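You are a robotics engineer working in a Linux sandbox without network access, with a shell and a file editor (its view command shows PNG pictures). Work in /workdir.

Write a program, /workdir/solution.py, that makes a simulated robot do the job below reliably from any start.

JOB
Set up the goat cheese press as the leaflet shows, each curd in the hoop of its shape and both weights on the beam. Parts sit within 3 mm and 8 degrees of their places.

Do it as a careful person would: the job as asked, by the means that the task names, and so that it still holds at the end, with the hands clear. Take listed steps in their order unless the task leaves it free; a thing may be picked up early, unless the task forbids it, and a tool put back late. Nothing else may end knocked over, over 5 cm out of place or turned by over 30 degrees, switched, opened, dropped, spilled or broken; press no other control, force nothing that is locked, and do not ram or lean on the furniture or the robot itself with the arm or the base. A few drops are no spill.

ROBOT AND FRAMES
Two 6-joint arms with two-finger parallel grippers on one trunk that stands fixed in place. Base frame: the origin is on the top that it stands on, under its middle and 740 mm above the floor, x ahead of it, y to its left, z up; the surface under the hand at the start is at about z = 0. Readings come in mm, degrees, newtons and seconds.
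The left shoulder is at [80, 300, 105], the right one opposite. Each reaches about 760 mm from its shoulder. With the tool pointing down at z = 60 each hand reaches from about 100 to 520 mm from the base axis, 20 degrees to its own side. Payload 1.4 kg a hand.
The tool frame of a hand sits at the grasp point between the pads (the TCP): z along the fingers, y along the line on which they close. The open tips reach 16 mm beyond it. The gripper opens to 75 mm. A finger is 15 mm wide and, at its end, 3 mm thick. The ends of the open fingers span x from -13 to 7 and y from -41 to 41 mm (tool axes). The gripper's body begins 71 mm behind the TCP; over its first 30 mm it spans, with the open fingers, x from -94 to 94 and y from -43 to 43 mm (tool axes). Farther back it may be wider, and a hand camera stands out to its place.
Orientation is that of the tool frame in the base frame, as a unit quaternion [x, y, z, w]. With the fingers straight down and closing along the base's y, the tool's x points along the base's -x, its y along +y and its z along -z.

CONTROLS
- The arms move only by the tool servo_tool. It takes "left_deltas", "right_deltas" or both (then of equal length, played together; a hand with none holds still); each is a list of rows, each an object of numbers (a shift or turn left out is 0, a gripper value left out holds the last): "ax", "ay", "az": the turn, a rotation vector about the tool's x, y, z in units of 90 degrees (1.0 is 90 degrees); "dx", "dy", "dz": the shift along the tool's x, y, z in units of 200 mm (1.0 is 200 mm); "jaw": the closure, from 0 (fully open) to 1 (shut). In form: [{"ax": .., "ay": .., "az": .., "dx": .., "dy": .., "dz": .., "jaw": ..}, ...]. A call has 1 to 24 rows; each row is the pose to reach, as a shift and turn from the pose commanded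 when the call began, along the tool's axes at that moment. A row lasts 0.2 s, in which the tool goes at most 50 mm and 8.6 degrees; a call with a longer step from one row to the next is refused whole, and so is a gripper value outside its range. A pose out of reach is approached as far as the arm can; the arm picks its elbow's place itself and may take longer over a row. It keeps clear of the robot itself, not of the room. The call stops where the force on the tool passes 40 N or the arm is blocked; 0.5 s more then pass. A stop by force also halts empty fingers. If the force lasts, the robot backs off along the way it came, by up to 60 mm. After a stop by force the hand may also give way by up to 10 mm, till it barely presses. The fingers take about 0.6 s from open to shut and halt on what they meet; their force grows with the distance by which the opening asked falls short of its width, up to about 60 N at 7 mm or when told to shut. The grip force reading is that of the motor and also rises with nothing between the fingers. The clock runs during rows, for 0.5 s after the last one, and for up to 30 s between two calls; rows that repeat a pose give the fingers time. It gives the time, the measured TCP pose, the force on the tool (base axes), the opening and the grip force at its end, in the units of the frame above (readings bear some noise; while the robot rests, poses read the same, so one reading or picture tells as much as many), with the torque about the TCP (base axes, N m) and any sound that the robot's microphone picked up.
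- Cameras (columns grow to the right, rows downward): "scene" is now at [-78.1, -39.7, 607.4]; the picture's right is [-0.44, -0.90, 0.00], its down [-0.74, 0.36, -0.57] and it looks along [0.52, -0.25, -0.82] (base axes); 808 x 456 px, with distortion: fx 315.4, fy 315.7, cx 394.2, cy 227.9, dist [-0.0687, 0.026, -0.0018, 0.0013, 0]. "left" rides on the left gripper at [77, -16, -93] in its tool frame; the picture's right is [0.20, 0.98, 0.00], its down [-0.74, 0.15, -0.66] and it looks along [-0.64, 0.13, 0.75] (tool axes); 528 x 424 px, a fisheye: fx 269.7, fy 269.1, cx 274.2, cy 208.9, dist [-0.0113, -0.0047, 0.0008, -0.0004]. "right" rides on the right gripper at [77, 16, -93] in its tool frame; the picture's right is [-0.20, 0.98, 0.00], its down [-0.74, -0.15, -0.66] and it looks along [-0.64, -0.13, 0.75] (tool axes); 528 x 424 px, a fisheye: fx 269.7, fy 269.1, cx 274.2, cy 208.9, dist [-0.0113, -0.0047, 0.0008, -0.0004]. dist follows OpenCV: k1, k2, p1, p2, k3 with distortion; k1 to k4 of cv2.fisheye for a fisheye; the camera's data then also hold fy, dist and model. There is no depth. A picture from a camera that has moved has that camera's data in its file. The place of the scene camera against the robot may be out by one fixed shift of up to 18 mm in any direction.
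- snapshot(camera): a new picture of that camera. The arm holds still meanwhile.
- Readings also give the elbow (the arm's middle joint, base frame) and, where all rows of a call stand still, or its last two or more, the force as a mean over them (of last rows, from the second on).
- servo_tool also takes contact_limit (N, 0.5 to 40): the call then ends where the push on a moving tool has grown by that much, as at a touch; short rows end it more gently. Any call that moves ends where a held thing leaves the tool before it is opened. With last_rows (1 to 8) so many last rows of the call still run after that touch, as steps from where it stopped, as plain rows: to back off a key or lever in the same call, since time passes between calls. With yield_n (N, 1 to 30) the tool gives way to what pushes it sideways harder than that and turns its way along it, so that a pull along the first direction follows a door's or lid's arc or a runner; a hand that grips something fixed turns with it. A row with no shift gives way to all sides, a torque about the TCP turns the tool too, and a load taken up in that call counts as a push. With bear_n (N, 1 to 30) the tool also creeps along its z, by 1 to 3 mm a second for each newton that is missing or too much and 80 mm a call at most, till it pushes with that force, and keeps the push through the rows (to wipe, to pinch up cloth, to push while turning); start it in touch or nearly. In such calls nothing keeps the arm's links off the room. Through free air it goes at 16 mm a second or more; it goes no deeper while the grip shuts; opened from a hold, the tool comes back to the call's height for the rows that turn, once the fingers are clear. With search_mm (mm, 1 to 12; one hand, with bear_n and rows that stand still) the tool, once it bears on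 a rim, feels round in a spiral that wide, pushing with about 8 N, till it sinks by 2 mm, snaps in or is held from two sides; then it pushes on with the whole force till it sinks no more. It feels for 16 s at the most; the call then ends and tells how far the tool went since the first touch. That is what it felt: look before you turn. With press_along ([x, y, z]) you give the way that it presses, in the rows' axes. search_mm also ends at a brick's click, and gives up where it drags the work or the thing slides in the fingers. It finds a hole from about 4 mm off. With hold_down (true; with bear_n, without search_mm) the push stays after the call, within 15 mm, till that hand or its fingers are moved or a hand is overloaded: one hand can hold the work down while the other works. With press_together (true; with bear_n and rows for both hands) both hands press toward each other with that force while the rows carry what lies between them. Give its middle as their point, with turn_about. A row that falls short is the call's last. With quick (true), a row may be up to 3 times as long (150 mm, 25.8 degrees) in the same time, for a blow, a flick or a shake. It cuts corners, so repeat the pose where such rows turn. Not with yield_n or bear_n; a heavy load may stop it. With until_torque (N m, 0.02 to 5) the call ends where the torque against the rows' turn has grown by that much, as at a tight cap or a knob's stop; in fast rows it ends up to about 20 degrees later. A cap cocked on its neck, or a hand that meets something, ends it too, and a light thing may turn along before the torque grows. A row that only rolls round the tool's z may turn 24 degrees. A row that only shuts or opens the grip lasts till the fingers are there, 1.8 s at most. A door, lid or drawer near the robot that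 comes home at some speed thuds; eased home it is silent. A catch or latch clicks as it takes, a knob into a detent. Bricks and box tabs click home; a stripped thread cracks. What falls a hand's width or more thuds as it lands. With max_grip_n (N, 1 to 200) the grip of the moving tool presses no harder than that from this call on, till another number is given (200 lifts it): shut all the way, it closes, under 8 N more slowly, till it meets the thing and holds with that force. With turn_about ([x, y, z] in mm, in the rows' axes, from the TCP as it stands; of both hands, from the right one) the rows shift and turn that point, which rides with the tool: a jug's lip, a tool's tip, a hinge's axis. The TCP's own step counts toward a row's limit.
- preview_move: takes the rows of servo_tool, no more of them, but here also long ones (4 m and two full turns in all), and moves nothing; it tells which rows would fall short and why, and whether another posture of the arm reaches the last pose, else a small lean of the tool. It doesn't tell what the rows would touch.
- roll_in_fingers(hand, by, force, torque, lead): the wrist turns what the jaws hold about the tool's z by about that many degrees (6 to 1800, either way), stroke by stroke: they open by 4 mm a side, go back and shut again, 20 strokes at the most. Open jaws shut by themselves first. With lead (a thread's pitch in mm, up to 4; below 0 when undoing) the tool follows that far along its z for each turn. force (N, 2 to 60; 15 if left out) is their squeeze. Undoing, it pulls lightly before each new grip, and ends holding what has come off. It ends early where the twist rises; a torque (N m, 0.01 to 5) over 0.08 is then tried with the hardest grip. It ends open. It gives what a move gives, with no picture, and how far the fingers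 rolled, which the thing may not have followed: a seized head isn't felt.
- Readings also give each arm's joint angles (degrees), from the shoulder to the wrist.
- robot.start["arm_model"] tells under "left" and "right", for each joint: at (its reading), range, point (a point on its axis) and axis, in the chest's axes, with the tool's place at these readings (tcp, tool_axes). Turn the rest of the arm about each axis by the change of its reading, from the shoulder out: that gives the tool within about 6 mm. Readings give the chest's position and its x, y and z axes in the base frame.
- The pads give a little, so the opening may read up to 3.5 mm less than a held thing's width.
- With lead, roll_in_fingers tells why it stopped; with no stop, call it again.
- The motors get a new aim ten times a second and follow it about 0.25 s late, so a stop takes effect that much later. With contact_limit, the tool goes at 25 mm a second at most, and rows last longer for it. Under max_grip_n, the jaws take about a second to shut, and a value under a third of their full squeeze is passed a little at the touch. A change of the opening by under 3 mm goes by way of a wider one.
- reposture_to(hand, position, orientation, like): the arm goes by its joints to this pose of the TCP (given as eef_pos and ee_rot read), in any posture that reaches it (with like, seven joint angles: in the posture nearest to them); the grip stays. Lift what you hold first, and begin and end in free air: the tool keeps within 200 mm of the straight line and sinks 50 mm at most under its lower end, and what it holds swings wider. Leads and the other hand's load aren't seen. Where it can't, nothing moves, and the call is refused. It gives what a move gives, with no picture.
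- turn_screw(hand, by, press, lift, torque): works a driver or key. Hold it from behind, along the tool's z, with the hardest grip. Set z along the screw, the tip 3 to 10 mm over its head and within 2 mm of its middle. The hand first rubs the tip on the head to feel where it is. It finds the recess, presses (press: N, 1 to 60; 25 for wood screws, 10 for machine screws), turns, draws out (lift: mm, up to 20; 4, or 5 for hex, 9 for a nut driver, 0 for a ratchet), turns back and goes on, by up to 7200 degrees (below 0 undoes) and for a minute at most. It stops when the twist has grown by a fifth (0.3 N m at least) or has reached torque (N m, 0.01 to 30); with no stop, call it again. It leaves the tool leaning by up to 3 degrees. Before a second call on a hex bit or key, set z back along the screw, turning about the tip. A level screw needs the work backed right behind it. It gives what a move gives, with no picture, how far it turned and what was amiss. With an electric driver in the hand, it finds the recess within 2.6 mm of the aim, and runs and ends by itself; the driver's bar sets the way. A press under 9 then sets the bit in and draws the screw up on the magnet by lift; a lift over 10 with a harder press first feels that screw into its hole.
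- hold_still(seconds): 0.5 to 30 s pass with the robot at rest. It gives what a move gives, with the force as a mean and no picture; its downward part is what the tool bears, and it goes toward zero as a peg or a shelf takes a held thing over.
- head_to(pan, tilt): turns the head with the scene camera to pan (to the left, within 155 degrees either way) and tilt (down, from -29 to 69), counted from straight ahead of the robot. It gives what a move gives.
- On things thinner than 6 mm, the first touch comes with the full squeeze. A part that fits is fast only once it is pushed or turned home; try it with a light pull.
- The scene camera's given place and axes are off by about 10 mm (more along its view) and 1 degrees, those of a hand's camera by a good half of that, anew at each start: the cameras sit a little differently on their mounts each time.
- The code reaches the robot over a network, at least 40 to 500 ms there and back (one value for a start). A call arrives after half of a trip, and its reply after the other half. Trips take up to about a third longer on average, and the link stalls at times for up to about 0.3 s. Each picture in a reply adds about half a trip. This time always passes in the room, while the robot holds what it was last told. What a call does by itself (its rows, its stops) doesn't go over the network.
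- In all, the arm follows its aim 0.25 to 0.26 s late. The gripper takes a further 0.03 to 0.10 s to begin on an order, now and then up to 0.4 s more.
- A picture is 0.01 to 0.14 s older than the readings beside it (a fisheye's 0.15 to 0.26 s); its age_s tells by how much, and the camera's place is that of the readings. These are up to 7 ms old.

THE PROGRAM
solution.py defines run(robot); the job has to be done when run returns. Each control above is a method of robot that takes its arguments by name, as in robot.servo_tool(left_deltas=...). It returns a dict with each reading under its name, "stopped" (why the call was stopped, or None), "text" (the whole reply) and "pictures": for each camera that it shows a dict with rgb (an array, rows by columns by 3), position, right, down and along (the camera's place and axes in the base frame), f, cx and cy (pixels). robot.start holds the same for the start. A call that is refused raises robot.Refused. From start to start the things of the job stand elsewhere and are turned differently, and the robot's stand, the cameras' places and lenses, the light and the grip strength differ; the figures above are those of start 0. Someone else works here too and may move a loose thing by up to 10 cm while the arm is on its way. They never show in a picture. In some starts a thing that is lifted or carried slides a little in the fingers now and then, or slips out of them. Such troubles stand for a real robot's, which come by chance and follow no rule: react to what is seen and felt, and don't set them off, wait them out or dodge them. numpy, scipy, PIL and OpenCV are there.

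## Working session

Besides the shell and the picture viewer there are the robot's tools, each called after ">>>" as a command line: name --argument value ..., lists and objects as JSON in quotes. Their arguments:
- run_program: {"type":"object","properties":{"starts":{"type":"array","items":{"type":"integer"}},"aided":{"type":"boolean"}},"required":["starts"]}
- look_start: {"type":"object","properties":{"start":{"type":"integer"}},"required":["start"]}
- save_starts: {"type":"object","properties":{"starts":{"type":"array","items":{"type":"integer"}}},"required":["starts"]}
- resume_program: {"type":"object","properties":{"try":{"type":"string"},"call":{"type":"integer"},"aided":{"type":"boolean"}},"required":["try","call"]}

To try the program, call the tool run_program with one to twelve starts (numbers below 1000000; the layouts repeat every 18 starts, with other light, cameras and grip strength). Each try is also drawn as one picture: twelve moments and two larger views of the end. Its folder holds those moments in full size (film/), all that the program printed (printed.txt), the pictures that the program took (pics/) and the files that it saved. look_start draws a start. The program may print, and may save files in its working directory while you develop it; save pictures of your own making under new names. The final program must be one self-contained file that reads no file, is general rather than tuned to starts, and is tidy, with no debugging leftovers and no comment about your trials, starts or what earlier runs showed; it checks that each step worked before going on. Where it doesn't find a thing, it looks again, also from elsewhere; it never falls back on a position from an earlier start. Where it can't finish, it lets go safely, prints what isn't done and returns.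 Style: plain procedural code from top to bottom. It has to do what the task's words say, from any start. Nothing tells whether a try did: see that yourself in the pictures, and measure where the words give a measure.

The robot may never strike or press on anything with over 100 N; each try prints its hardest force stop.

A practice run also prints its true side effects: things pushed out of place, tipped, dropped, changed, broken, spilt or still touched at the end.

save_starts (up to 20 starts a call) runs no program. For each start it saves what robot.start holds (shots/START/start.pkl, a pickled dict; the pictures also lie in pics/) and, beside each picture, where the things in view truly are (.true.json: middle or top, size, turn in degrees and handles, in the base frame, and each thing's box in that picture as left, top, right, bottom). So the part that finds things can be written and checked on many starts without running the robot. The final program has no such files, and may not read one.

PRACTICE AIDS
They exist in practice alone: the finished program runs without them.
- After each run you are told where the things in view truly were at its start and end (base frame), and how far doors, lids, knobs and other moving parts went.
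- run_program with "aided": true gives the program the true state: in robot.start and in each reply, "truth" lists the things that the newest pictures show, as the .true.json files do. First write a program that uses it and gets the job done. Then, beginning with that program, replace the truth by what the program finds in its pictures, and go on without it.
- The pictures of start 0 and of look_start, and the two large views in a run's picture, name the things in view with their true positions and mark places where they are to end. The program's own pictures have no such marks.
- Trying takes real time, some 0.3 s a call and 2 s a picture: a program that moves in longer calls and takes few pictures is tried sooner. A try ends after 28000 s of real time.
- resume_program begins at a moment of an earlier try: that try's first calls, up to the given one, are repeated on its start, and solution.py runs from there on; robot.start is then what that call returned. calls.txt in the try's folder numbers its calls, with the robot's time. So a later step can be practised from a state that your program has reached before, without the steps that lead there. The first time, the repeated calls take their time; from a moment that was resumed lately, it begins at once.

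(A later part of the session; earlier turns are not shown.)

```bash
cd /workdir; cat dev/p4_job.py
```

```text
from p3_plan import *


# ---------------------------------------------------------------- moving and looking

def read_pose(reply, hand='right'):
    return pose(Rotation.from_quat(reply[hand + '_ee_rot']).as_matrix(), reply[hand + '_eef_pos'])


def note_reading(W, reading):
    """Takes in a new reading. The play in the joints is forgotten as the arm moves."""
    moved = step_of(inverse(W['reading']) @ reading)
    keep = np.exp(-np.linalg.norm(moved[:3]) / 60 - np.linalg.norm(moved[3:]) / (15 * DEG) - 0.05)
    W['cov'][PLAY, :] *= keep
    W['cov'][:, PLAY] *= keep
    W.update(shaken(W, PLAY, PLAY_SPREAD * (1 + 2 * W['load']) * np.sqrt(1 - keep ** 2)),
             play=W['play'] * keep, reading=reading)


def row_to(start, goal):
    step = step_of(inverse(start) @ goal) / np.repeat([200, 90 * DEG], 3)
    return dict(zip(('dx', 'dy', 'dz', 'ax', 'ay', 'az'), step.tolist()))


def servo(W, rows, **options):
    """One call of the right arm. Gives why it was stopped, if it was."""
    try:
        reply = W['robot'].servo_tool(right_deltas=rows, **options)
    except W['robot'].Refused as refusal:
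        return str(refusal)
    note_reading(W, read_pose(reply))
    W['opening'], W['force'] = reply['right_opening'], np.array(reply['right_force'])
    return reply['stopped']


def set_jaws(W, opening, squeeze=200):
    return servo(W, [{'jaw': float(np.clip(1 - opening / 75, 0, 1))}] * 2, max_grip_n=squeeze)


def drive(W, tools, paces, **options):
    """Moves through true tool poses from the present one on, at so many mm a row. Gives why it was stopped."""
    q = joints_to_read(W, tools)[0]
    q[0] = joints_for(W['arm'], W['reading'])[0]
    readings = forward(W['arm'], q)[0]
    steps = step_of(inverse(readings[:-1]) @ readings[1:])
    lengths = np.maximum(np.linalg.norm(steps[:, :3], axis=1), np.linalg.norm(steps[:, 3:], axis=1) * 5.5 / DEG)
    gone = np.cumsum(lengths) - lengths / 2
    paces = np.minimum(np.broadcast_to(paces, len(q))[1:], 7 + 0.7 * np.minimum(gone, lengths.sum() - gone))
    times = np.r_[0, np.cumsum(lengths / paces + 1e-6)]
    ticks = np.linspace(0, times[-1], int(np.ceil(times[-1])) + 1)[1:]
    goals = forward(W['arm'], np.stack([np.interp(np.r_[ticks, ticks[-1]], times, joint) for joint in q.T], -1))[0]
    start = readings[0]
    for some in np.array_split(goals, (len(goals) - 1) // 24 + 1):
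        stopped, start = servo(W, [row_to(start, goal) for goal in some], **options), some[-1]
        if stopped or np.linalg.norm((W['reading'] - start)[:3, 3]) > 20:
            return stopped or 'fell short'
    return None


def glide(W, goal, pace=10, **options):
    """Moves in a straight line, leaning only where the arm's reach asks for it."""
    start = tool_pose(W)
    step = step_of(inverse(start) @ goal)
    shares = np.linspace(0, 1, int(np.linalg.norm(step[:3]) / 6) + 2)
    return drive(W, leaned_to_reach(W, start @ nudge(shares[:, None] * step), 0.9 * DEG)[0], pace, **options)


def miss(W, goal):
    """How far the tool is from a pose, in mm at a finger's length."""
    step = step_of(inverse(goal) @ tool_pose(W))
    return max(np.linalg.norm(step[:3]), np.linalg.norm(step[3:]) * 60)


def settle(W, goal, within=0.6):
    """Glides to a pose and makes up for what the soft joints leave of the way, more gently once they overshoot."""
    gain, last = 1.0, np.zeros(6)
    for _ in range(4):
        if miss(W, goal) < within:
            break
        step = step_of(inverse(tool_pose(W)) @ goal)
        gain *= 0.6 if step[:3] @ last[:3] < -0.3 * last[:3] @ last[:3] else 1
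        stopped, last = glide(W, tool_pose(W) @ nudge(gain * step)), step
        if stopped:
            return stopped
    return None


def travel(W, goal):
    """Goes to a pose by a free way. Gives what kept it from that, if anything."""
    for _ in range(2):
        tools = plan_way(W, goal, W['opening'])
        if tools is None:
            return 'no free way'
        gaps = clearance(W, tools, W['opening'], load=load_points(W))
        ways = unit(np.diff(tools[:, :3, 3], axis=0))
        bends = np.r_[0, np.linalg.norm(np.diff(ways, axis=0), axis=1), 0]
        bends = np.convolve(np.minimum(bends, 1), [0.3, 0.7, 1, 0.7, 0.3])[2:-2]
        paces = np.clip(gaps * (1.1 if W['held'] else 1.6), 12, 26 if W['held'] else 34) / (1 + 1.5 * np.minimum(bends, 1))
        stopped = drive(W, tools, paces)
        if stopped != 'fell short':
            break
    return stopped


def take_view(W):
    view = view_of(W['robot'].snapshot(camera='right')['pictures']['right'])
    note_reading(W, view['given'] @ inverse(W['given mount']))
    return view


def check_tray_ends(W, view):
    """Only its rings tell the tray's ends apart, so each picture adds its vote on which way round it lies."""
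    both = [match_part(with_part(W, 'tray', W['poses']['tray'] @ upright(0, 0, 0, yaw), LEANING / 20), view, 'tray')
            for yaw in (0, np.pi)]
    if None not in both:
        W['tray votes'] += both[0]['support'] - both[1]['support']
        if W['tray votes'] < 0:
            W.update({**both[1]['state'], 'tray votes': -W['tray votes']})


def seek_parts(W, view, names):
    """Seeks missing parts, first where they were and then all over the picture. Gives those that it finds."""
    wanted = [name for name in NAMES if name in names and not is_known(W, name)]
    old = W['poses']
    for name in set(wanted) & set(old) - W['dropped']:
        match = match_part(with_part(W, name, old[name], spread([3, 3, 0.5], [0.5, 0.5, 3])), view, name)
        if convincing(match) and match['support'] > SURE_FIT and match['share'] > 0.4:
            W.update(match['state'])
    for _ in range(2):
        left = [name for name in wanted if not is_known(W, name)]
        W.update(find_parts(W, view, left) if left else {})
        if not any(is_known(W, name) for name in left):
            break
    found = {name for name in wanted if is_known(W, name)}
    if 'tray' in found:
        W['tray votes'] = 0.0
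    if 'base' in found and 'base' in old:
        shift = nearest_alike('base', W['poses']['base'], old['base']) @ inverse(old['base'])
        for name in W['seated']:
            W.update(with_part(W, name, shift @ old[name], spread([2, 2, 0.3], [0.3, 0.3, 2])))
    return found


def look(W, seek=()):
    """Takes a picture, brings all that it shows up to date and seeks the named parts if they are missing.

    Gives the names of the parts that were matched."""
    view = take_view(W)
    state, matches = follow_parts(W, view)
    standing = [convincing(match) for name, match in matches.items() if match and name != W['held']]
    if sum(standing) < len(standing) / 2:
        other = follow_parts(shaken(W, PLAY, spread(4, 1.2)), view)
        if sum(map(convincing, other[1].values())) > sum(map(convincing, matches.values())) + 1:
            state, matches = other
    W.update(state)
    matched = {name for name, match in matches.items() if convincing(match)}
    for name, match in matches.items():
        if name in matched or match is None or name == 'leaflet':
            continue
        if name == W['held']:
            looser = slid(W, 5, 7)
        elif name in W['seated']:
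            looser = shaken(W, SLOTS[name], spread([1.5, 1.5, 2], 3))
        else:
            looser = shaken(W, SLOTS[name], spread([6, 6, 0], [0, 0, 8]))
        again = match_part(looser, view, name)
        steep = unit(camera_pose(W)[:3, 3] - part_pose(W, name)[:3, 3])[2] > 0.5
        if convincing(again) and (again['support'] > SURE_FIT or again['support'] > match['support'] + 0.15):
            W.update(again['state'])
            matched.add(name)
        elif match['support'] < 0.5 and match['share'] > 0.55 and steep and name not in W['seated'] | {W['held']}:
            W['missing'] = W['missing'] | {name}
            seek = [*seek, name]
    matched |= seek_parts(W, view, seek)
    if 'tray' in matched - W['seated'] - {W['held']}:
        check_tray_ends(W, view)
    return matched


# Where the hand stands to look over the table: radius, bearing, height and its heading from straight out.
LOOKOUTS = [(300, 0, 205, 0), (290, 42, 205, 0), (210, 62, 195, -20), (200, 20, 195, 75), (200, -20, 195, -75),
            (210, -62, 195, 20), (330, -48, 205, 0), (380, -20, 205, 20), (380, 35, 205, -20), (300, 70, 205, -60),
            (300, -70, 205, 60), (180, 0, 190, 0)]


def lookout(W, place):
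    radius, bearing, height, heading = place
    return leaned_to_reach(W, from_polar(W, np.array([[radius, bearing * DEG, height, heading * DEG, 0, 0]])), 5 * DEG)[0][0]


def search(W, names):
    """Looks from place to place till all the named parts are found. Tells whether they are."""
    places = LOOKOUTS
    if len(names) == 1 and names[0] in W['poses']:
        places = sorted(places, key=lambda place: np.linalg.norm(
            carry(lookout(W, place), np.array([[-60, 0, 160]]))[0, :2] - W['poses'][names[0]][:2, 3]))
    for place in places:
        if all(is_known(W, name) for name in names):
            break
        if not travel(W, lookout(W, place)):
            look(W, names)
    return all(is_known(W, name) for name in names)


def start_up(robot):
    """Parks the left arm, finds how the camera sits on the right hand and raises that hand."""
    start = robot.start
    view = view_of(start['pictures']['right'])
    deviations = np.r_[CAL_SPREAD, PLAY_SPREAD, np.zeros(6 * len(NAMES))]
    W = dict(robot=robot, arm=read_arm(start), reading=read_pose(start), opening=start['right_opening'],
             cal=CAL_MEAN, play=np.zeros(6), cov=np.diag(deviations ** 2), load=0.0,
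             poses={}, missing=set(), dropped=set(), seated=set(), failed=[], held=None)
    W['tray votes'] = 0.0
    W['given mount'] = inverse(W['reading']) @ view['given']
    W['mount'], support = fit_mount(W, view)

    left = read_pose(start, 'left')
    step = step_of(inverse(left) @ hand_pose(np.array([340, 320, 240]), 0.0, 25 * DEG))
    count = int(max(np.linalg.norm(step[:3]) / 25, np.linalg.norm(step[3:]) / (5 * DEG))) + 1
    robot.servo_tool(left_deltas=[row_to(np.eye(4), nudge(step * (i + 1) / count)) for i in range(count)])

    here = polar(W, tool_pose(W))
    glide(W, lookout(W, (here[0], here[1] / DEG, 205, here[3] / DEG)), 20)
    mount, other = fit_mount(W, take_view(W))
    W['mount'] = mount if other > support else W['mount']
    return W


# ---------------------------------------------------------------- the seats

PLATE_TOP, HOOP_FOOT, HOOP_HEIGHT, CURD_HEIGHT, FOLLOWER_HEIGHT = 15.0, 7.0, 50.0, 30.0, 40.0
STACK = {'plate': 0.0, 'hoop': HOOP_FOOT, 'curd': PLATE_TOP, 'follower': PLATE_TOP + CURD_HEIGHT}
BEAM_FOOT = SLAB_TOP + TRAY_FLOOR + STACK['follower'] + FOLLOWER_HEIGHT


def nearest_alike(name, goal, T):
    """Of the poses that look like goal, the one that is turned least from T."""
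    period = MODELS[name]['symmetry']
    twist = yaw_of(T) - yaw_of(goal)
    return goal @ upright(0, 0, 0, twist - wrap(twist, period) if period else twist)


def level(T):
    return upright(*T[:3, 3], yaw_of(T))


def seat_of(W, name):
    """The pose in which a part belongs: in the part that holds it, as near its place on the base as that allows."""
    kind, base = kind_of(name), level(W['poses']['base'])
    tray = base @ upright(0, 0, SLAB_TOP, 0 if base[1, 0] < 0 else np.pi)
    if kind == 'tray':
        return tray
    if kind == 'beam':
        return base @ upright(0, 0, BEAM_FOOT)
    if kind == 'weight':
        beam = level(W['poses']['beam'])
        return beam @ upright(PEG_PLACE * np.sign(beam[1, 0]) * (1 if name.startswith('first') else -1), 0, 16)
    shape, period = name.split()[0], MODELS[name]['symmetry']
    ring = upright(RING_PLACES[shape], 0, TRAY_FLOOR + STACK[kind])
    place = nearest_alike('base', tray, W['poses']['tray']) @ ring
    holder = W['poses']['tray'] @ ring if kind == 'plate' else W['poses'][shape + (' plate' if kind == 'hoop' else ' hoop')]
    off = (place[:2, 3] - holder[:2, 3]) / 2
    off *= min(1, (0.4 if kind == 'plate' else 0.7) / (np.linalg.norm(off) + 1e-9))
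    twist = wrap(yaw_of(holder) - yaw_of(place), period) if period else 0
    return upright(*(holder[:2, 3] + off), place[2, 3], yaw_of(place) + twist)


def seat_error(W, name):
    """How far a part is from its seat: sideways and in height (mm), in tilt and in turn (degrees)."""
    T, seat, period = part_pose(W, name), seat_of(W, name), MODELS[name]['symmetry']
    return np.array([np.linalg.norm(T[:2, 3] - seat[:2, 3]), T[2, 3] - seat[2, 3], tilt_of(T) / DEG,
                     wrap(yaw_of(T) - yaw_of(seat), period) / DEG if period else 0])


def is_seated(W, name):
    limits = {'plate': (2.2, 2.2, 3.5, 6.5), 'curd': (3.2, 3.5, 7, 8)}.get(kind_of(name), (2.8, 2.2, 3, 6.5))
    return (np.abs(seat_error(W, name)) < limits).all()


def letting_go_pose(W, name, in_hand):
    """The seat; for a curd raised as far as the fingertips need to stay clear of the hoop's rim."""
    if kind_of(name) != 'curd':
        return seat_of(W, name)
    rim = HOOP_FOOT + HOOP_HEIGHT + 3 - STACK['curd']
    return raised(seat_of(W, name), rim - carry(inverse(in_hand), FINGERTIPS)[:, 2].min())


def seat_goals(W, name, in_hand=None):
    """All poses in which a part may be let go over its seat."""
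    in_hand = inverse(grasps_of(name)[0][4]) if in_hand is None else in_hand
    goal = letting_go_pose(W, name, in_hand)
    return turned_alike(name, goal)


def resting_goals(W, name):
    """Free places within easy reach where a part can be put down to be taken up anew."""
    here, radius = part_pose(W, name)[:2, 3], MODELS[name]['radius']
    spots = []
    if kind_of(name) == 'curd' and is_known(W, 'board'):
        spots = carry(W['poses']['board'], np.array([(x, 0, BOARD_TOP) for x in (-80, 0, 80)]))
        gaps = gaps_to_things(W, spots + UP * 15, np.zeros(3), [name, 'board'], 9)
        spots = list(spots[(gaps > radius + 20) & (np.linalg.norm(spots[:, :2] - here, axis=1) > 40)])
    table = from_polar(W, np.array([(r, a * DEG, 0, 0, 0, 0) for r in range(170, 440, 30) for a in range(-72, 66, 6)]))[:, :3, 3]
    table = table[gaps_to_things(W, table + UP * 12, np.zeros(len(table)), [name], 99) > min(radius + 14, 44)]
    spots += list(table[np.argsort(np.linalg.norm(table[:, :2] - here, axis=1))][:24:3])
    goals = np.array([upright(*spot, yaw) for spot in spots for yaw in np.arange(12) * 30 * DEG] + [W['origin']])
    skin = carry(goals, MODELS[name]['skin'][::2] + UP * 6).reshape(-1, 3)
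    gaps = np.minimum(gaps_to_things(W, skin, np.zeros(len(skin)), [name], 9), np.hypot(*(skin - W['arm']['foot']).T[:2]) - 70)
    return goals[np.r_[gaps.reshape(len(goals), -1).min(1)[:-1] > 8, True]]


# ---------------------------------------------------------------- taking and setting down

def release(W, gap, floor, deviations):
    """Opens the fingers a little; the part that they held now stands by itself on a floor."""
    name = W['held']
    T = part_pose(W, name)
    W.update(with_part(W, name, upright(*T[:2, 3], floor, yaw_of(T)), deviations), held=None, load=0.0)
    set_jaws(W, W['width'] + 2 * gap)


def lose(W):
    """The part has left the fingers and has to be found again."""
    name = W['held']
    release(W, 5, 0, FREE)
    W['missing'], W['dropped'] = W['missing'] | {name}, W['dropped'] | {name}


def still_held(W):
    return W['opening'] > max(W['width'] - max(2.5, W['width'] / 4), 1)


def hover_over(W, name):
    """Brings the open fingers over a part. Gives the grasp in the part's frame and its width, or None."""
    gap, depth = GRIPS[kind_of(name)][2::2]
    for _ in range(4):
        W['origin'] = planned = W['poses'][name]
        chosen = choose_grasp(W, name, seat_goals(W, name), depth) or choose_grasp(W, name, resting_goals(W, name), 0)
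        if chosen is None:
            return None
        if abs(W['opening'] - min(chosen[1] + 2 * gap, 75)) > 2:
            set_jaws(W, chosen[1] + 2 * gap)
        stopped = travel(W, backed_off(planned @ chosen[0], HOVER))
        if stopped:
            W['failed'].append(planned @ chosen[0])
        look(W, [name])
        if not is_known(W, name):
            return None
        moved = step_of(inverse(planned) @ W['poses'][name])
        if MODELS[name]['symmetry'] == 0:
            W['poses'][name], moved[5] = W['poses'][name] @ upright(0, 0, 0, -moved[5]), 0
        if not stopped and np.linalg.norm(moved[:3]) < 9 and np.linalg.norm(moved[3:]) < 6 * DEG:
            return chosen
    return None


def close_on(W, name, grasp, width):
    """Goes down round a part and shuts the fingers. Tells whether they hold it as planned.

    A plate is held by its boss: the fingers close in part above its flange and then come down on it."""
    squeeze, above = GRIPS[kind_of(name)][1], 3 * (kind_of(name) == 'plate')
    settle(W, backed_off(W['poses'][name] @ grasp, HOVER), 2.5)
    planned = W['poses'][name] @ grasp
    if glide(W, backed_off(planned, 3 + above), contact_limit=18):
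        return False
    look(W, [name])
    goal = W['poses'][name] @ grasp
    if not is_known(W, name) or miss(W, goal) > 12 + above:
        return False
    if settle(W, lifted(goal, above), 0.7) or miss(W, lifted(goal, above)) > 3:
        return False
    if above:
        set_jaws(W, width + 4)
        glide(W, goal)
    in_hand = inverse(tool_pose(W)) @ W['poses'][name]
    opening = W['opening']
    set_jaws(W, 0, squeeze)
    if not max(width - 5, 1) < W['opening'] < width + 3:
        set_jaws(W, opening)
        W.update(shaken(W, SLOTS[name], spread([3, 3, 0], [0, 0, 6])))
        return False
    in_hand[1, 3] = inverse(grasp)[1, 3]
    W.update(with_part(W, name, in_hand, spread(0.3, [0.5, 0.5, 2])), held=name, load=MODELS[name]['mass'],
             width=W['opening'])
    W.update(slid(W, 1.2, 2))
    return True


def pick_up(W, name):
    """Takes a part and lifts it a little. Tells whether it is in the hand."""
    chosen = hover_over(W, name)
    if chosen is None:
        return False
    if not close_on(W, name, *chosen):
        W['failed'].append(W['poses'][name] @ chosen[0])
        withdraw(W)
        return False
    W['dropped'] = W['dropped'] - {name}
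    on_press = part_pose(W, name)[2, 3] > SLAB_TOP - 3
    glide(W, lifted(tool_pose(W), GRIPS[kind_of(name)][4] + 8) if on_press else backed_off(tool_pose(W), 14))
    look(W)
    return True


def tool_for(W, goal):
    """The tool pose that gives the held part a pose, leaned a little where that is out of reach."""
    in_hand = W['poses'][W['held']]
    axis = goal[:3, 0] if W['held'] == 'beam' else None
    return leaned_to_reach(W, (goal @ inverse(in_hand))[None], 1.0 * DEG, in_hand[:3, 3], axis)[0][0]


def over_seat(W, name, planned, height):
    return raised(nearest_alike(name, letting_go_pose(W, name, W['poses'][name]), planned), height)


def line_up(W, name, planned, height):
    """Looks and corrects till the held part hangs right over its seat. Tells whether both were seen so."""
    W.update(slid(W, 1, 2))
    seen = set()
    for turns_left in range(5, -1, -1):
        seen |= look(W)
        near_enough = 1.2 - 0.12 * turns_left
        goal = over_seat(W, name, planned, height)
        off = part_pose(W, name)[:3, 3] - goal[:3, 3]
        aside, away = np.hypot(*off[:2]), miss(W, tool_for(W, goal))
        if (aside < near_enough and away < 2.5 * near_enough) or not turns_left:
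            break
        if not still_held(W) or away > 45 or clearance(W, tool_for(W, goal)[None], W['opening'])[0] < -3:
            return False
        if aside > 5:
            settle(W, tool_for(W, raised(goal, max(off[2], 7))), 2)
        settle(W, tool_for(W, goal), 0.4)
    return aside < 2 and away < 5 and name in seen and bool(seen & (W['seated'] | {'base'}))


def set_in_seat(W, name):
    """Carries the held part to its seat, lowers it and lets go. Tells whether it came to that."""
    gap, depth = GRIPS[kind_of(name)][3:]
    goals = seat_goals(W, name, W['poses'][name])
    scores = ease_of_setting(W, name, goals @ inverse(W['poses'][name]), depth, W['width'])
    planned = goals[scores.argmax()]
    if scores.max() < 0:
        return False
    arrived = not travel(W, tool_for(W, raised(planned, depth + 10)))
    for _ in range(3 * arrived):
        if not line_up(W, name, planned, depth + 3):
            break
        heights = np.linspace(depth + 3, -1, int(depth / 4) + 2)
        drive(W, np.array([tool_for(W, over_seat(W, name, planned, h)) for h in heights]), 5, contact_limit=18)
        W.update(shaken(W, PLAY, spread(1.5, 0.5)))
        look(W)
        if not still_held(W):
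            break
        if part_pose(W, name)[2, 3] - over_seat(W, name, planned, 0)[2, 3] < 2.4:
            release(W, gap, seat_of(W, name)[2, 3], spread([1.2, 1.2, 0.3], [0.4, 0.4, 2]))
            return True
        glide(W, tool_for(W, over_seat(W, name, planned, depth + 8)))
    if still_held(W):
        W['failed'].append(planned @ inverse(W['poses'][name]))
    return False


def set_aside(W, name):
    """Puts the held part down on a free place, or where it is if there is no way to one."""
    goals = resting_goals(W, name)
    scores = ease_of_setting(W, name, goals @ inverse(W['poses'][name]), 8, W['width'])
    scores -= np.linalg.norm(goals[:, :2, 3] - W['arm']['foot'][:2], axis=1) / 60
    for goal in goals[np.argsort(-scores)[:12:2]]:
        if not still_held(W) or not travel(W, tool_for(W, raised(goal, 16))):
            break
    else:
        goal = level(part_pose(W, name))
        goal[2, 3] = ground_height(W, goal[None, :2, 3])[0]
    look(W)
    if still_held(W):
        glide(W, tool_for(W, raised(goal, -0.5)), 5, contact_limit=18)
        release(W, GRIPS[kind_of(name)][2], goal[2, 3], FREE * [0.04, 0.04, 1, 1, 1, 0.2])


def withdraw(W):
    """Draws the open fingers back from a part."""
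    tool = tool_pose(W)
    ways = [np.array([move(tool, height) for height in (10, 20, 30, 42)]) for move in (backed_off, lifted)]
    goal = max(ways, key=lambda way: clearance(W, leaned_to_reach(W, way)[0], W['opening'])[1:].min())[-1]
    if glide(W, goal, 12):
        glide(W, goal, 8)


def look_down_on(W, name, nearest=165):
    """Takes a picture from over a part. Tells whether the part is matched in it."""
    travel(W, viewpoint(W, carry(W['poses'][name], UP[None] * MODELS[name]['height'])[0], nearest))
    return name in look(W, ['base', name])


def inspect(W, name):
    """Looks at a part that should be in its seat, if need be twice, and tells whether it is."""
    W['seated'].add(name)
    seen = False
    for nearest in (165, 215):
        if look_down_on(W, name, nearest):
            seen = True
            if is_seated(W, name):
                return True
        W.update(shaken(W, SLOTS[name], spread([1.5, 1.5, 1.5], 2)))
    W['seated'].remove(name)
    if not seen:
        W['missing'], W['dropped'] = W['missing'] | {name}, W['dropped'] | {name}
    return False


def uncovered(W):
    """The seated parts on which no other one sits."""
    seated = [name for name in STEPS if name in W['seated']]
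    if 'beam' in seated:
        return [name for name in seated if kind_of(name) in ('beam', 'weight')]
    tops = {name.split()[0]: name for name in seated if name != 'tray'}
    return list(tops.values()) or seated


def put_in_place(W, name):
    """One try at bringing a part to its seat. Tells whether it is there."""
    if not search(W, [name]) or not search(W, ['base']):
        return False
    if is_seated(W, name) and inspect(W, name):
        return True
    if not is_known(W, name):
        return False
    if not pick_up(W, name):
        if is_known(W, name) and not look_down_on(W, name):
            W['missing'] = W['missing'] | {name}
        return False
    placed = still_held(W) and set_in_seat(W, name)
    if W['held'] and still_held(W):
        set_aside(W, name)
    slipped = W['held'] is not None
    if slipped:
        lose(W)
    withdraw(W)
    if placed and inspect(W, name):
        return True
    look(W, [name])
    if slipped and np.linalg.norm((W['poses'][name] - W['poses']['base'])[:2, 3]) < 200:
        for other in uncovered(W):
            inspect(W, other)
    return False


STEPS = (['tray'] + [f'{shape} {kind}' for kind in STACK for shape in ('square', 'round', 'oval')]
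         + ['beam', 'first weight', 'second weight'])
TRIES = 7


def run(robot):
    W = start_up(robot)
    search(W, NAMES)
    tried, left = [], STEPS
    while left and tried.count(left[0]) < TRIES:
        tried.append(left[0])
        if put_in_place(W, left[0]) and len(left) == 1:
            for name in uncovered(W):
                if not is_seated(W, name):
                    inspect(W, name)
        left = [name for name in STEPS if name not in W['seated']]
    travel(W, lookout(W, LOOKOUTS[1]))
    if left:
        print('Not done:', ', '.join(left))
```

```bash
cd /workdir; cat dev/p1_geom.py
```

```text
"""Sets up the goat cheese press with the right arm.

The hand's readings are off by millimetres and degrees, so every picture of the hand camera is
matched against edge models of the parts. One Kalman filter holds the arm's calibration, the
poses of the parts and the pose of the part in the fingers. Lengths are in mm, angles in radians.
"""
import cv2
import numpy as np
from scipy.spatial import ConvexHull
from scipy.spatial.transform import Rotation

DEG = np.pi / 180
UP = np.array([0.0, 0.0, 1.0])
TOOL_DOWN = np.diag([-1.0, 1.0, -1.0])


# ---------------------------------------------------------------- poses

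def turn(vector):
    return Rotation.from_rotvec(vector).as_matrix()


def turn_of(matrix):
    return Rotation.from_matrix(matrix).as_rotvec()


def pose(rotation, position):
    rotation, position = np.asarray(rotation, float), np.asarray(position, float)
    out = np.zeros(np.broadcast_shapes(rotation.shape[:-2], position.shape[:-1]) + (4, 4))
    out[..., :3, :3], out[..., :3, 3], out[..., 3, 3] = rotation, position, 1
    return out


def upright(x, y, z, yaw=0.0):
    return pose(turn(UP * yaw), [x, y, z])


def inverse(T):
    back = np.swapaxes(T[..., :3, :3], -1, -2)
    return pose(back, -(back @ T[..., :3, 3:])[..., 0])


def carry(T, points):
    return points @ np.swapaxes(T[..., :3, :3], -1, -2) + T[..., None, :3, 3]


def nudge(step):
    """The pose of a six-vector (shift, turn)."""
    return pose(turn(step[..., 3:]), step[..., :3])


def step_of(T):
    return np.concatenate([T[..., :3, 3], turn_of(T[..., :3, :3])], -1)


def raised(T, height):
    return pose(T[:3, :3], T[:3, 3] + UP * height)


def yaw_of(T):
    return np.arctan2(T[1, 0] - T[0, 1], T[0, 0] + T[1, 1])


def tilt_of(T):
    return np.arccos(np.clip(T[2, 2], -1, 1))


def wrap(angle, period=2 * np.pi):
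    return (angle + period / 2) % period - period / 2


def unit(vectors):
    return vectors / (np.linalg.norm(vectors, axis=-1, keepdims=True) + 1e-12)


def spread(shift, angle):
    """Six standard deviations from three in mm and three in degrees."""
    return np.concatenate([np.broadcast_to(shift, 3), np.broadcast_to(angle, 3) * DEG])


# ---------------------------------------------------------------- models of the parts

# Outlines are (half length, half width, corner radius); a radius of None is an ellipse.
SHAPES = {'round': (28.5, 28.5, None), 'oval': (35.0, 22.5, None), 'square': (26.0, 26.0, 10.3)}
SYMMETRY = {'round': 0.0, 'oval': np.pi, 'square': np.pi / 2}
RING_PLACES = {'round': -78.0, 'oval': 1.0, 'square': 78.0}
SLAB_TOP, ROD_TOP, ROD_PLACE, PEG_PLACE = 22.0, 152.0, 140.0, 45.0
TRAY_FLOOR, BOARD_TOP = 4.0, 8.0

# Colours of top faces, as multiples of the table's colour.
WHITE, STEEL, CREAM = (2.3, 2.2, 2.1), (1.45, 1.4, 1.35), (2.3, 2.05, 1.6)
BLUE, WOOD, BROWN, BLACK = (0.75, 1.1, 1.75), (2.0, 1.45, 0.9), (1.2, 0.78, 0.58), (0.5, 0.48, 0.49)


def circle(radius):
    return (radius, radius, None)


def outline(shape, offset, counts):
    """Points and outward normals round a shape that has grown by offset."""
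    a, b, r = shape
    if r is None:
        t = (np.arange(counts[0]) + 0.5) * 2 * np.pi / counts[0]
        a, b = a + offset, b + offset
        return np.c_[a * np.cos(t), b * np.sin(t)], unit(np.c_[b * np.cos(t), a * np.sin(t)])
    r = max(r + offset, 0) if r else 0
    half = np.array([a, b]) + offset
    points, normals = [], []
    for side, corner in enumerate([(1, 1), (-1, 1), (-1, -1), (1, -1)]):
        out = np.array([np.cos(side * np.pi / 2), np.sin(side * np.pi / 2)])
        n = counts[1 - side % 2]
        along = ((np.arange(n) + 0.5) / n * 2 - 1) * (half[1 - side % 2] - r)
        points.append(out * half[side % 2] + np.outer(along, [-out[1], out[0]]))
        normals.append(np.tile(out, (n, 1)))
        if r:
            t = (side + (np.arange(counts[2]) + 0.5) / counts[2]) * np.pi / 2
            arc = np.c_[np.cos(t), np.sin(t)]
            points.append((half - r) * corner + r * arc)
            normals.append(arc)
    return np.vstack(points), np.vstack(normals)


def new_model(symmetry, mass, colour):
    return dict(rings=[], walls=[], solids=[], skin=[], symmetry=symmetry, mass=mass, colour=colour)


def add_edges(model, shape, counts, profile, centre=(0, 0), colour=None, skip=()):
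    """Adds the edges of a profile of (offset, height) swept round a shape.

    The profile runs up the outside and then inward; its two ends only give directions."""
    colour = colour or model['colour']
    profile = np.array(profile, float)
    faces = unit(np.diff(profile, axis=0))[:, ::-1] * [1, -1]
    for i in range(1, len(profile) - 1):
        offset, z = profile[i]
        if faces[i, 0] > 0.99 and profile[i + 1, 1] - z > 5 and shape[2] != 0:
            points, normals = outline(shape, profile[i + 1, 0], (72,) if shape[2] is None else (1, 1, 16))
            count = int(np.clip((profile[i + 1, 1] - z) // 5, 2, 14))
            heights = np.linspace(z, profile[i + 1, 1], count + 2)[1:-1]
            model['walls'].append((points + centre, normals, heights, colour))
        if i not in skip:
            points, normals = outline(shape, offset, counts)
            one = np.ones((len(points), 1))
            model['rings'].append(np.hstack([
                points + centre, z * one, normals[:, ::-1] * [-1, 1], 0 * one,
                normals * faces[i - 1, 0], faces[i - 1, 1] * one,
                normals * faces[i, 0], faces[i, 1] * one, one * colour]))


def add_solid(model, shape, offset, foot, top, centre=(0, 0), hole=None, colour=None):
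    """Adds a prism, a little inside the true surface, that hides things and is in the hand's way."""
    def planes(grown):
        points, normals = outline(shape, grown, (24,) if shape[2] is None else (1, 1, 3))
        return np.c_[normals, 0 * normals[:, 0], -((points + centre) * normals).sum(1)]
    model['solids'].append(dict(
        planes=np.vstack([planes(offset - 0.5), [0, 0, -1, foot + 0.3], [0, 0, 1, 0.3 - top]]),
        hole=None if hole is None else planes(hole + 0.5), colour=colour or model['colour']))
    counts = (16,) if shape[2] is None else (int(shape[0] // 5) + 1, int(shape[1] // 5) + 1, 1)
    points = outline(shape, offset, counts)[0] + centre
    model['skin'] += [np.c_[points, np.full(len(points), z)] for z in (foot, top)]


def finish(model, top_face, shade):
    """top_face is (shape, offset, height): the face by which the part is first found."""
    model['rings'], model['skin'] = np.vstack(model['rings']), np.vstack(model['skin'])
    model['height'] = model['skin'][:, 2].max()
    model['radius'] = np.hypot(*model['skin'][:, :2].T).max() + 2
    model['top_face'], model['shade'] = top_face, shade
    return model


def leaflet_model():
    """A sheet that leans back along its own y, with its foot on the x axis."""
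    m, up_sheet = new_model(2 * np.pi, 0.1, WHITE), np.array([0, 150.0, 260.0])
    face = unit(np.cross([1, 0, 0], up_sheet))
    corners = np.array([(x, 0, 4.5) for x in (-210, 210, 210, -210)]) + np.outer([0, 0, 1, 1], up_sheet)
    planes = [np.r_[face, -face @ corners[0] + 0.5], np.r_[-face, face @ corners[0] - 60]]
    for a, b in zip(corners, np.roll(corners, -1, 0)):
        out = unit(np.cross(b - a, face))
        points = np.linspace(a, b, 32)[1:-1]
        m['rings'].append(np.hstack([points, np.tile(np.r_[unit(b - a), -face, face, WHITE], (30, 1))]))
        m['skin'].append(points)
        planes.append(np.r_[out, -out @ a + 0.5])
    m['solids'].append(dict(planes=np.array(planes), hole=None, colour=WHITE))
    return finish(m, ((210, 20, 0), 0, 0), 'white')


def build_models():
    models = {'leaflet': leaflet_model()}

    m, slab = new_model(np.pi, 2.2, WHITE), (157.6, 59.6, 0)
    add_edges(m, slab, (76, 24), [(-9, 0.9), (-1.1, 0.9), (0, 21.5), (-9, 21.5)])
    add_solid(m, slab, -0.6, 0.9, 21.5)
    for at in [(ROD_PLACE, 0), (-ROD_PLACE, 0)]:
        add_edges(m, circle(5), (10,), [(3, 25), (0, 25), (0, 148), (-2.2, 151.6), (-5, 151.6)],
                  at, STEEL, skip=(1, 2))
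        add_edges(m, circle(9), (12,), [(-3, 22.3), (0, 22.3), (0, 25), (-3, 25)], at, STEEL, skip=(2,))
        add_solid(m, circle(5), 0, 22, ROD_TOP - 1, at, colour=STEEL)
    for at in [(90, 54.4), (-90, 54.4), (90, -54.4), (-90, -54.4), (124.5, 25), (-124.5, -25)]:
        add_edges(m, circle(3), (8,), [(-1, 22), (0, 22), (0, 28), (-1, 28)], at, STEEL, skip=(1, 2))
    models['base'] = finish(m, (slab, 0, 22), 'white')

    m, rim = new_model(2 * np.pi, 0.2, WHITE), (120.5, 50.0, 12.6)
    add_edges(m, rim, (32, 12, 3), [(-9, 0.9), (-0.1, 0.9), (0, 15.2), (-2.9, 15.2), (-2.9, 4.2), (-9, 4.2)])
    for name, shape in SHAPES.items():
        add_edges(m, shape, (32,) if shape[2] is None else (6, 6, 2),
                  [(4, 4), (4, 8.1), (2.6, 8.1), (1.2, 6.3), (0.7, 4.4), (-5, 4.4)], (RING_PLACES[name], 0), skip=(2,))
        add_solid(m, shape, 4, TRAY_FLOOR, 8, (RING_PLACES[name], 0), hole=1.3)
    add_solid(m, rim, 0, 0.9, 15, hole=-3)
    add_solid(m, rim, 0, 0.9, TRAY_FLOOR)
    models['tray'] = finish(m, (rim, 0, 15), 'white')

    m, bar = new_model(np.pi, 0.17, WOOD), (158.0, 24.0, 0)
    add_edges(m, bar, (50, 8), [(-9, 0.5), (-0.2, 0.5), (0, 16.1), (-9, 16.1)])
    add_solid(m, bar, 0, 0.5, 16)
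    for side in (1, -1):
        add_edges(m, circle(5.9), (14,), [(3, 16), (0, 16), (0, 0)], (side * ROD_PLACE, 0))
        add_edges(m, circle(4.45), (10,), [(3, 16), (0, 16), (0, 37), (-2, 37)], (side * PEG_PLACE, 0), STEEL,
                  skip=(2,))
        add_solid(m, circle(4.45), 0, 16, 40, (side * PEG_PLACE, 0), colour=STEEL)
    models['beam'] = finish(m, (bar, 0, 16), 'wood')

    m, plank = new_model(np.pi, 0.1, BROWN), (124.4, 42.0, 0)
    add_edges(m, plank, (30, 12), [(-9, 1.5), (0, 1.5), (0, BOARD_TOP), (-9, BOARD_TOP)])
    add_solid(m, plank, 0, 1.5, BOARD_TOP)
    models['board'] = finish(m, (plank, 0, BOARD_TOP), 'brown')

    m = new_model(0.0, 0.5, BLACK)
    add_edges(m, circle(27.5), (40,), [(-9, 0.9), (-0.2, 0.9), (0, 29.8), (-9, 29.8)])
    add_edges(m, circle(7), (14,), [(3, 30.5), (0, 30.5), (0, 0)])
    add_solid(m, circle(27.4), 0, 0.9, 29.8)
    models['first weight'] = models['second weight'] = finish(m, (circle(27.5), 0, 25), 'black')

    for name, shape in SHAPES.items():
        counts = (48,) if shape[2] is None else (8, 8, 4)
        m = new_model(SYMMETRY[name], 0.04, BLUE)
        add_edges(m, shape, counts,
                  [(-9, 0.8), (-0.4, 0.8), (0, 7.4), (-3.7, 7.4), (-3.7, 13.0), (-5.3, 15.3), (-15, 15.3)])
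        add_solid(m, shape, 0, 0.8, 7.3)
        add_solid(m, shape, -3.8, 7, 13.6)
        models[name + ' plate'] = finish(m, (shape, 0, 9), 'blue')

        m = new_model(SYMMETRY[name], 0.03, WHITE)
        add_edges(m, shape, counts, [(-9, 0.3), (-0.2, 0.3), (0, 50.4), (-1.8, 50.4), (-1.8, 0), (0, 0)], skip=(4,))
        add_solid(m, shape, 0, 0.3, 50.2, hole=-2)
        models[name + ' hoop'] = finish(m, (shape, -1.2, 50), 'rim')

        m = new_model(SYMMETRY[name], 0.06, CREAM)
        add_edges(m, shape, counts, [(-15, 0.3), (-7, 0.3), (-4.4, 3.3), (-4.4, 27.2), (-7, 30.3), (-15, 30.3)])
        add_solid(m, shape, -4.4, 3.4, 27.2)
        add_solid(m, shape, -7, 0, 30)
        models[name + ' curd'] = finish(m, (shape, -4.3, 28), 'cream')
        # In the shade of its hoop only the top face of a curd shows.
        m['sunk'] = new_model(SYMMETRY[name], 0.06, CREAM)
        add_edges(m['sunk'], shape, counts, [(-7, 20), (-7, 30.3), (-15, 30.3)])
        add_solid(m['sunk'], shape, -7, 0, 30)
        finish(m['sunk'], (shape, -7, 30), 'cream')

        m = new_model(SYMMETRY[name], 0.03, WOOD)
        add_edges(m, shape, counts, [(-15, 0.8), (-4.2, 0.8), (-3.9, 12.1), (-15, 12.1)])
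        add_edges(m, circle(10.9), (20,), [(5, 12.1), (0, 12.1), (0, 39.6), (-5, 39.6)])
        add_solid(m, shape, -4, 0.8, 12.1)
        add_solid(m, circle(10.9), 0, 12, 39.8)
        models[name + ' follower'] = finish(m, (shape, -3.9, 12), 'wood')
    return models


MODELS = build_models()
NAMES = list(MODELS)

PINCH = np.array([0.5, 0.0, 12.0])
# The finger on the tool's +y side, with y counted from its pad: two convex pieces.
FINGER_PIECES = [
    np.array([(7, 0, 16.5), (7, 3, 16), (-5, 0, 16), (-5, 3, 15), (7, 7.5, -11), (7, 0, -11),
              (-30, 0, -11), (-30, 4, -11)], float),
    np.array([(7, 7.5, -11), (7, 0, -11), (-30, 0, -11), (-30, 4, -11), (7, 25.5, -52), (7, 26, -66),
              (7, 0, -66), (-62, 0, -48), (-62, 20, -60), (-62, 0, -66)], float)]
FINGER_PLANES = [ConvexHull(piece).equations for piece in FINGER_PIECES]
# Stretches of its outline that the hand camera sees, as (from, to, number of points).
FINGER_EDGES = [((6.9, 3.8, 10.4), (7.1, 6.8, -7.3), 8), ((7.1, 9.2, -15.5), (7.1, 22.2, -46.5), 14),
                ((6.9, 1.7, 16.4), (6.9, 1.7, 16.4), 1), ((4.0, 0.3, 16.4), (-2.5, -0.1, 15.4), 3),
                ((-6.5, -0.1, 13.1), (-32.6, 1.2, -15.4), 16)]


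def gripper_model(opening):
    """The fingers and their rail as solids, a little too large, for hiding edges."""
    solids = []
    for side in (1, -1):
        for planes in FINGER_PLANES:
            planes = planes * [1, side, 1, 1]
            planes[:, 3] -= planes[:, 1] * side * opening / 2 + 1.2
            solids.append(dict(planes=planes, hole=None, colour=BLACK))
    rail = [(1, 0, 0, -12), (-1, 0, 0, -94), (0, 1, 0, -70), (0, -1, 0, -70), (0, 0, 1, 60), (0, 0, -1, -200)]
    solids.append(dict(planes=np.array(rail, float), hole=None, colour=BLACK))
    return dict(solids=solids, radius=400, height=0)


def gripper_balls(opening):
    """Balls (x, y, z, radius) in the tool frame that stand for the hand when ways are planned."""
    finger = [(5, 1.5, 14.5, 1.8), (-3, 1.5, 14, 1.8), (5, 2, 7, 2.3), (-10, 2, 6, 2.3), (4, 3, -1, 3),
              (-17, 2, -2, 3), (3, 4, -10, 4), (-11, 3, -10, 4), (-25, 3, -11, 4), (1, 7, -21, 6),
              (-15, 5, -21, 6), (-33, 4, -22, 6), (0, 11, -32, 7), (-14, 9, -32, 7), (-28, 7, -32, 7),
              (-42, 6, -33, 7), (0, 15, -42, 7), (-14, 13, -43, 8), (-30, 10, -44, 9), (-49, 9, -44, 9),
              (0, 18.5, -52, 7), (0, 19, -62, 7), (-14, 17, -58, 9), (-30, 16, -60, 10), (-50, 15, -60, 11),
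              (-5, 17, -74, 10), (-25, 17, -76, 10), (-50, 17, -76, 10), (-75, 17, -76, 11)]
    finger = np.array(finger, float) + [0, opening / 2, 0, 0]
    body = [(x, y, -86, 16) for x in (-80, -57, -33, -9) for y in (-32, -11, 11, 32)]
    sliders = [(x, y, -69, 10) for x in (-84, -66, -48, -20, -2) for y in (-32, -16, 0, 16, 32)]
    motor = [(-44.5, 0, z, 33) for z in (-110, -135, -160)] + [(-95, 0, -166, 32)]
    camera = [(82, 17, -98, 19), (60, 13, -106, 11), (40, 10, -113, 10), (20, 7, -120, 10), (0, 4, -127, 10)]
    return np.vstack([finger, finger * [1, -1, 1, 1], body, sliders, motor, camera])


# ---------------------------------------------------------------- the arm

TIGHTEST_ELBOW = 155 * DEG
CAL_SIZE = 22
# Joint offsets, sag of joints 2 to 5 per N m, the shift and turn of the foot and those of the hand.
CAL_MEAN = np.r_[np.zeros(6), np.array([0.05, 0.45, 0.45, 1.0]) * DEG, np.zeros(12)]
CAL_SPREAD = np.r_[np.array([2, 1, 1, 3, 2.5, 3, 0.15, 0.15, 0.3, 1]) * DEG,
                   spread(15, 0.6), spread(0.7, 0.4)]


def read_arm(start):
    """The sizes and ranges of the right arm."""
    given = start['arm_model']['right']
    points = np.array(given['point']) + start['chest position']
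    at, axes = np.radians(given['at']), np.array(given['tool_axes'])
    out = np.array([np.cos(at[0]), np.sin(at[0]), 0])
    fore = points[4] - points[3]
    tcp = np.array(given['tcp']) + start['chest position']
    tool = np.array([(tcp - points[6]) @ axes[0], 0, (tcp - points[5]) @ axes[2]])
    ranges = np.radians(given['range'])[[0, 1, 3, 4, 5, 6]]
    ranges[2, 1] = min(ranges[2, 1], TIGHTEST_ELBOW)
    return dict(foot=points[0] * [1, 1, 0], shoulder=((points[1] - points[0]) @ out, points[1, 2]),
                upper=np.linalg.norm(points[3] - points[1]), fore=np.linalg.norm(fore),
                crook=np.arctan2(fore @ out, fore[2]) - at[1] - at[3], tool=tool,
                link=np.linalg.norm(tcp - tool @ axes - points[4]), ranges=ranges)


def forward(arm, q):
    """Tool poses of joint angles, with the places of shoulder, elbow, wrist joint and wrist."""
    q1, q2, q3, q4, q5, q6 = np.moveaxis(q, -1, 0)
    out = np.stack([np.cos(q1), np.sin(q1), 0 * q1], -1)
    across = np.cross(UP, out)

    def pointing(pitch):
        return out * np.sin(pitch)[..., None] + UP * np.cos(pitch)[..., None]
    shoulder = arm['foot'] + out * arm['shoulder'][0] + UP * arm['shoulder'][1]
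    elbow = shoulder + arm['upper'] * pointing(q2)
    joint = elbow + arm['fore'] * pointing(q2 + q3 + arm['crook'])
    link = pointing(q2 + q3 + q4)
    wrist = joint + arm['link'] * link
    z = link * np.sin(q5)[..., None] + across * np.cos(q5)[..., None]
    x0 = np.cross(across, link)
    x = x0 * np.cos(q6)[..., None] + np.cross(z, x0) * np.sin(q6)[..., None]
    axes = np.stack([x, np.cross(z, x), z], -1)
    return pose(axes, wrist + axes @ arm['tool']), np.stack([shoulder, elbow, joint, wrist], -2)


def joints_for(arm, T):
    """Joint angles of tool poses, and how far they keep from their ends (below 0: out of reach)."""
    x, z = T[..., :3, 0], T[..., :3, 2]
    wrist = T[..., :3, 3] - T[..., :3, :3] @ arm['tool'] - arm['foot']
    q1 = np.arctan2(wrist[..., 1], wrist[..., 0])
    out = np.stack([np.cos(q1), np.sin(q1), 0 * q1], -1)
    across = np.cross(UP, out)
    q5 = np.arccos(np.clip((z * across).sum(-1), -1, 1))
    pitch = np.arctan2((z * out).sum(-1), z[..., 2]) % (2 * np.pi)
    x0 = out * np.cos(pitch)[..., None] - UP * np.sin(pitch)[..., None]
    q6 = np.arctan2((x * np.cross(z, x0)).sum(-1), (x * x0).sum(-1))
    r = (wrist * out).sum(-1) - arm['link'] * np.sin(pitch) - arm['shoulder'][0]
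    h = wrist[..., 2] - arm['link'] * np.cos(pitch) - arm['shoulder'][1]
    a, b = arm['upper'], arm['fore']
    bend = np.arccos(np.clip((r * r + h * h - a * a - b * b) / (2 * a * b), -1, 1))
    q2 = np.arctan2(r, h) - np.arctan2(b * np.sin(bend), a + b * np.cos(bend))
    q3 = bend - arm['crook']
    q = np.stack([q1, q2, q3, pitch - q2 - q3, q5, q6], -1)
    room = np.minimum(q - arm['ranges'][:, 0], arm['ranges'][:, 1] - q).min(-1)
    return q, np.minimum(room, (bend - 12 * DEG) / 2)


def joint_errors(W, q, cal):
    """What the joints truly stand at, less their readings: fixed offsets and sag under weight."""
    T, places = forward(W['arm'], q)
    shoulder, elbow, joint, wrist = np.moveaxis(places, -2, 0)
    tcp = T[..., :3, 3]
    weights = [((shoulder + elbow) / 2, 1.2), ((elbow + joint) / 2, 1.0), (joint, 0.5),
               ((wrist + tcp) / 2, 0.9), (tcp, W['load'])]
    across = np.stack([-np.sin(q[..., 0]), np.cos(q[..., 0]), 0 * q[..., 0]], -1)
    swing = np.cross(across, unit(wrist - joint))
    errors = cal[..., :6] + 0 * q
    for i, (at, axis, first) in enumerate([(shoulder, across, 0), (elbow, across, 1), (joint, across, 3),
                                           (wrist, swing, 3)]):
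        torque = sum((np.cross(c - at, -UP) * axis).sum(-1) * mass for c, mass in weights[first:]) * 9.81e-3
        errors[..., 1 + i] += cal[..., 6 + i] * torque
    return errors


def calibrated(W, reading, cal):
    """The true tool pose that belongs to a read one."""
    q = joints_for(W['arm'], reading)[0]
    return nudge(cal[..., 10:16]) @ forward(W['arm'], q + joint_errors(W, q, cal))[0] @ nudge(cal[..., 16:22])


def calibration_slopes(W, reading, mount):
    """How a frame on the hand moves with each figure of the calibration."""
    steps = np.diag(CAL_SPREAD * 1e-3)
    here = calibrated(W, reading, W['cal']) @ mount
    return (step_of(inverse(here) @ calibrated(W, reading, W['cal'] + steps) @ mount) / steps.sum(1)[:, None]).T


def joints_to_read(W, T):
    """The joint readings at which the tool truly has the pose T, and their room."""
    cal = W['cal']
    true, room = joints_for(W['arm'], inverse(nudge(cal[10:16])) @ T @ inverse(nudge(cal[16:22]) @ nudge(W['play'])))
    q = true - joint_errors(W, true - cal[:6], cal)
    ranges = W['arm']['ranges']
    bend = np.minimum(q[..., 2], true[..., 2]) + W['arm']['crook']
    return q, np.minimum(np.minimum(q - ranges[:, 0], ranges[:, 1] - q).min(-1), (bend - 12 * DEG) / 2)


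def tool_pose(W):
    return calibrated(W, W['reading'], W['cal']) @ nudge(W['play'])


def part_pose(W, name):
    """The pose of a part in the room; that of a held part is kept in the tool frame."""
    return tool_pose(W) @ W['poses'][name] if name == W['held'] else W['poses'][name]
```

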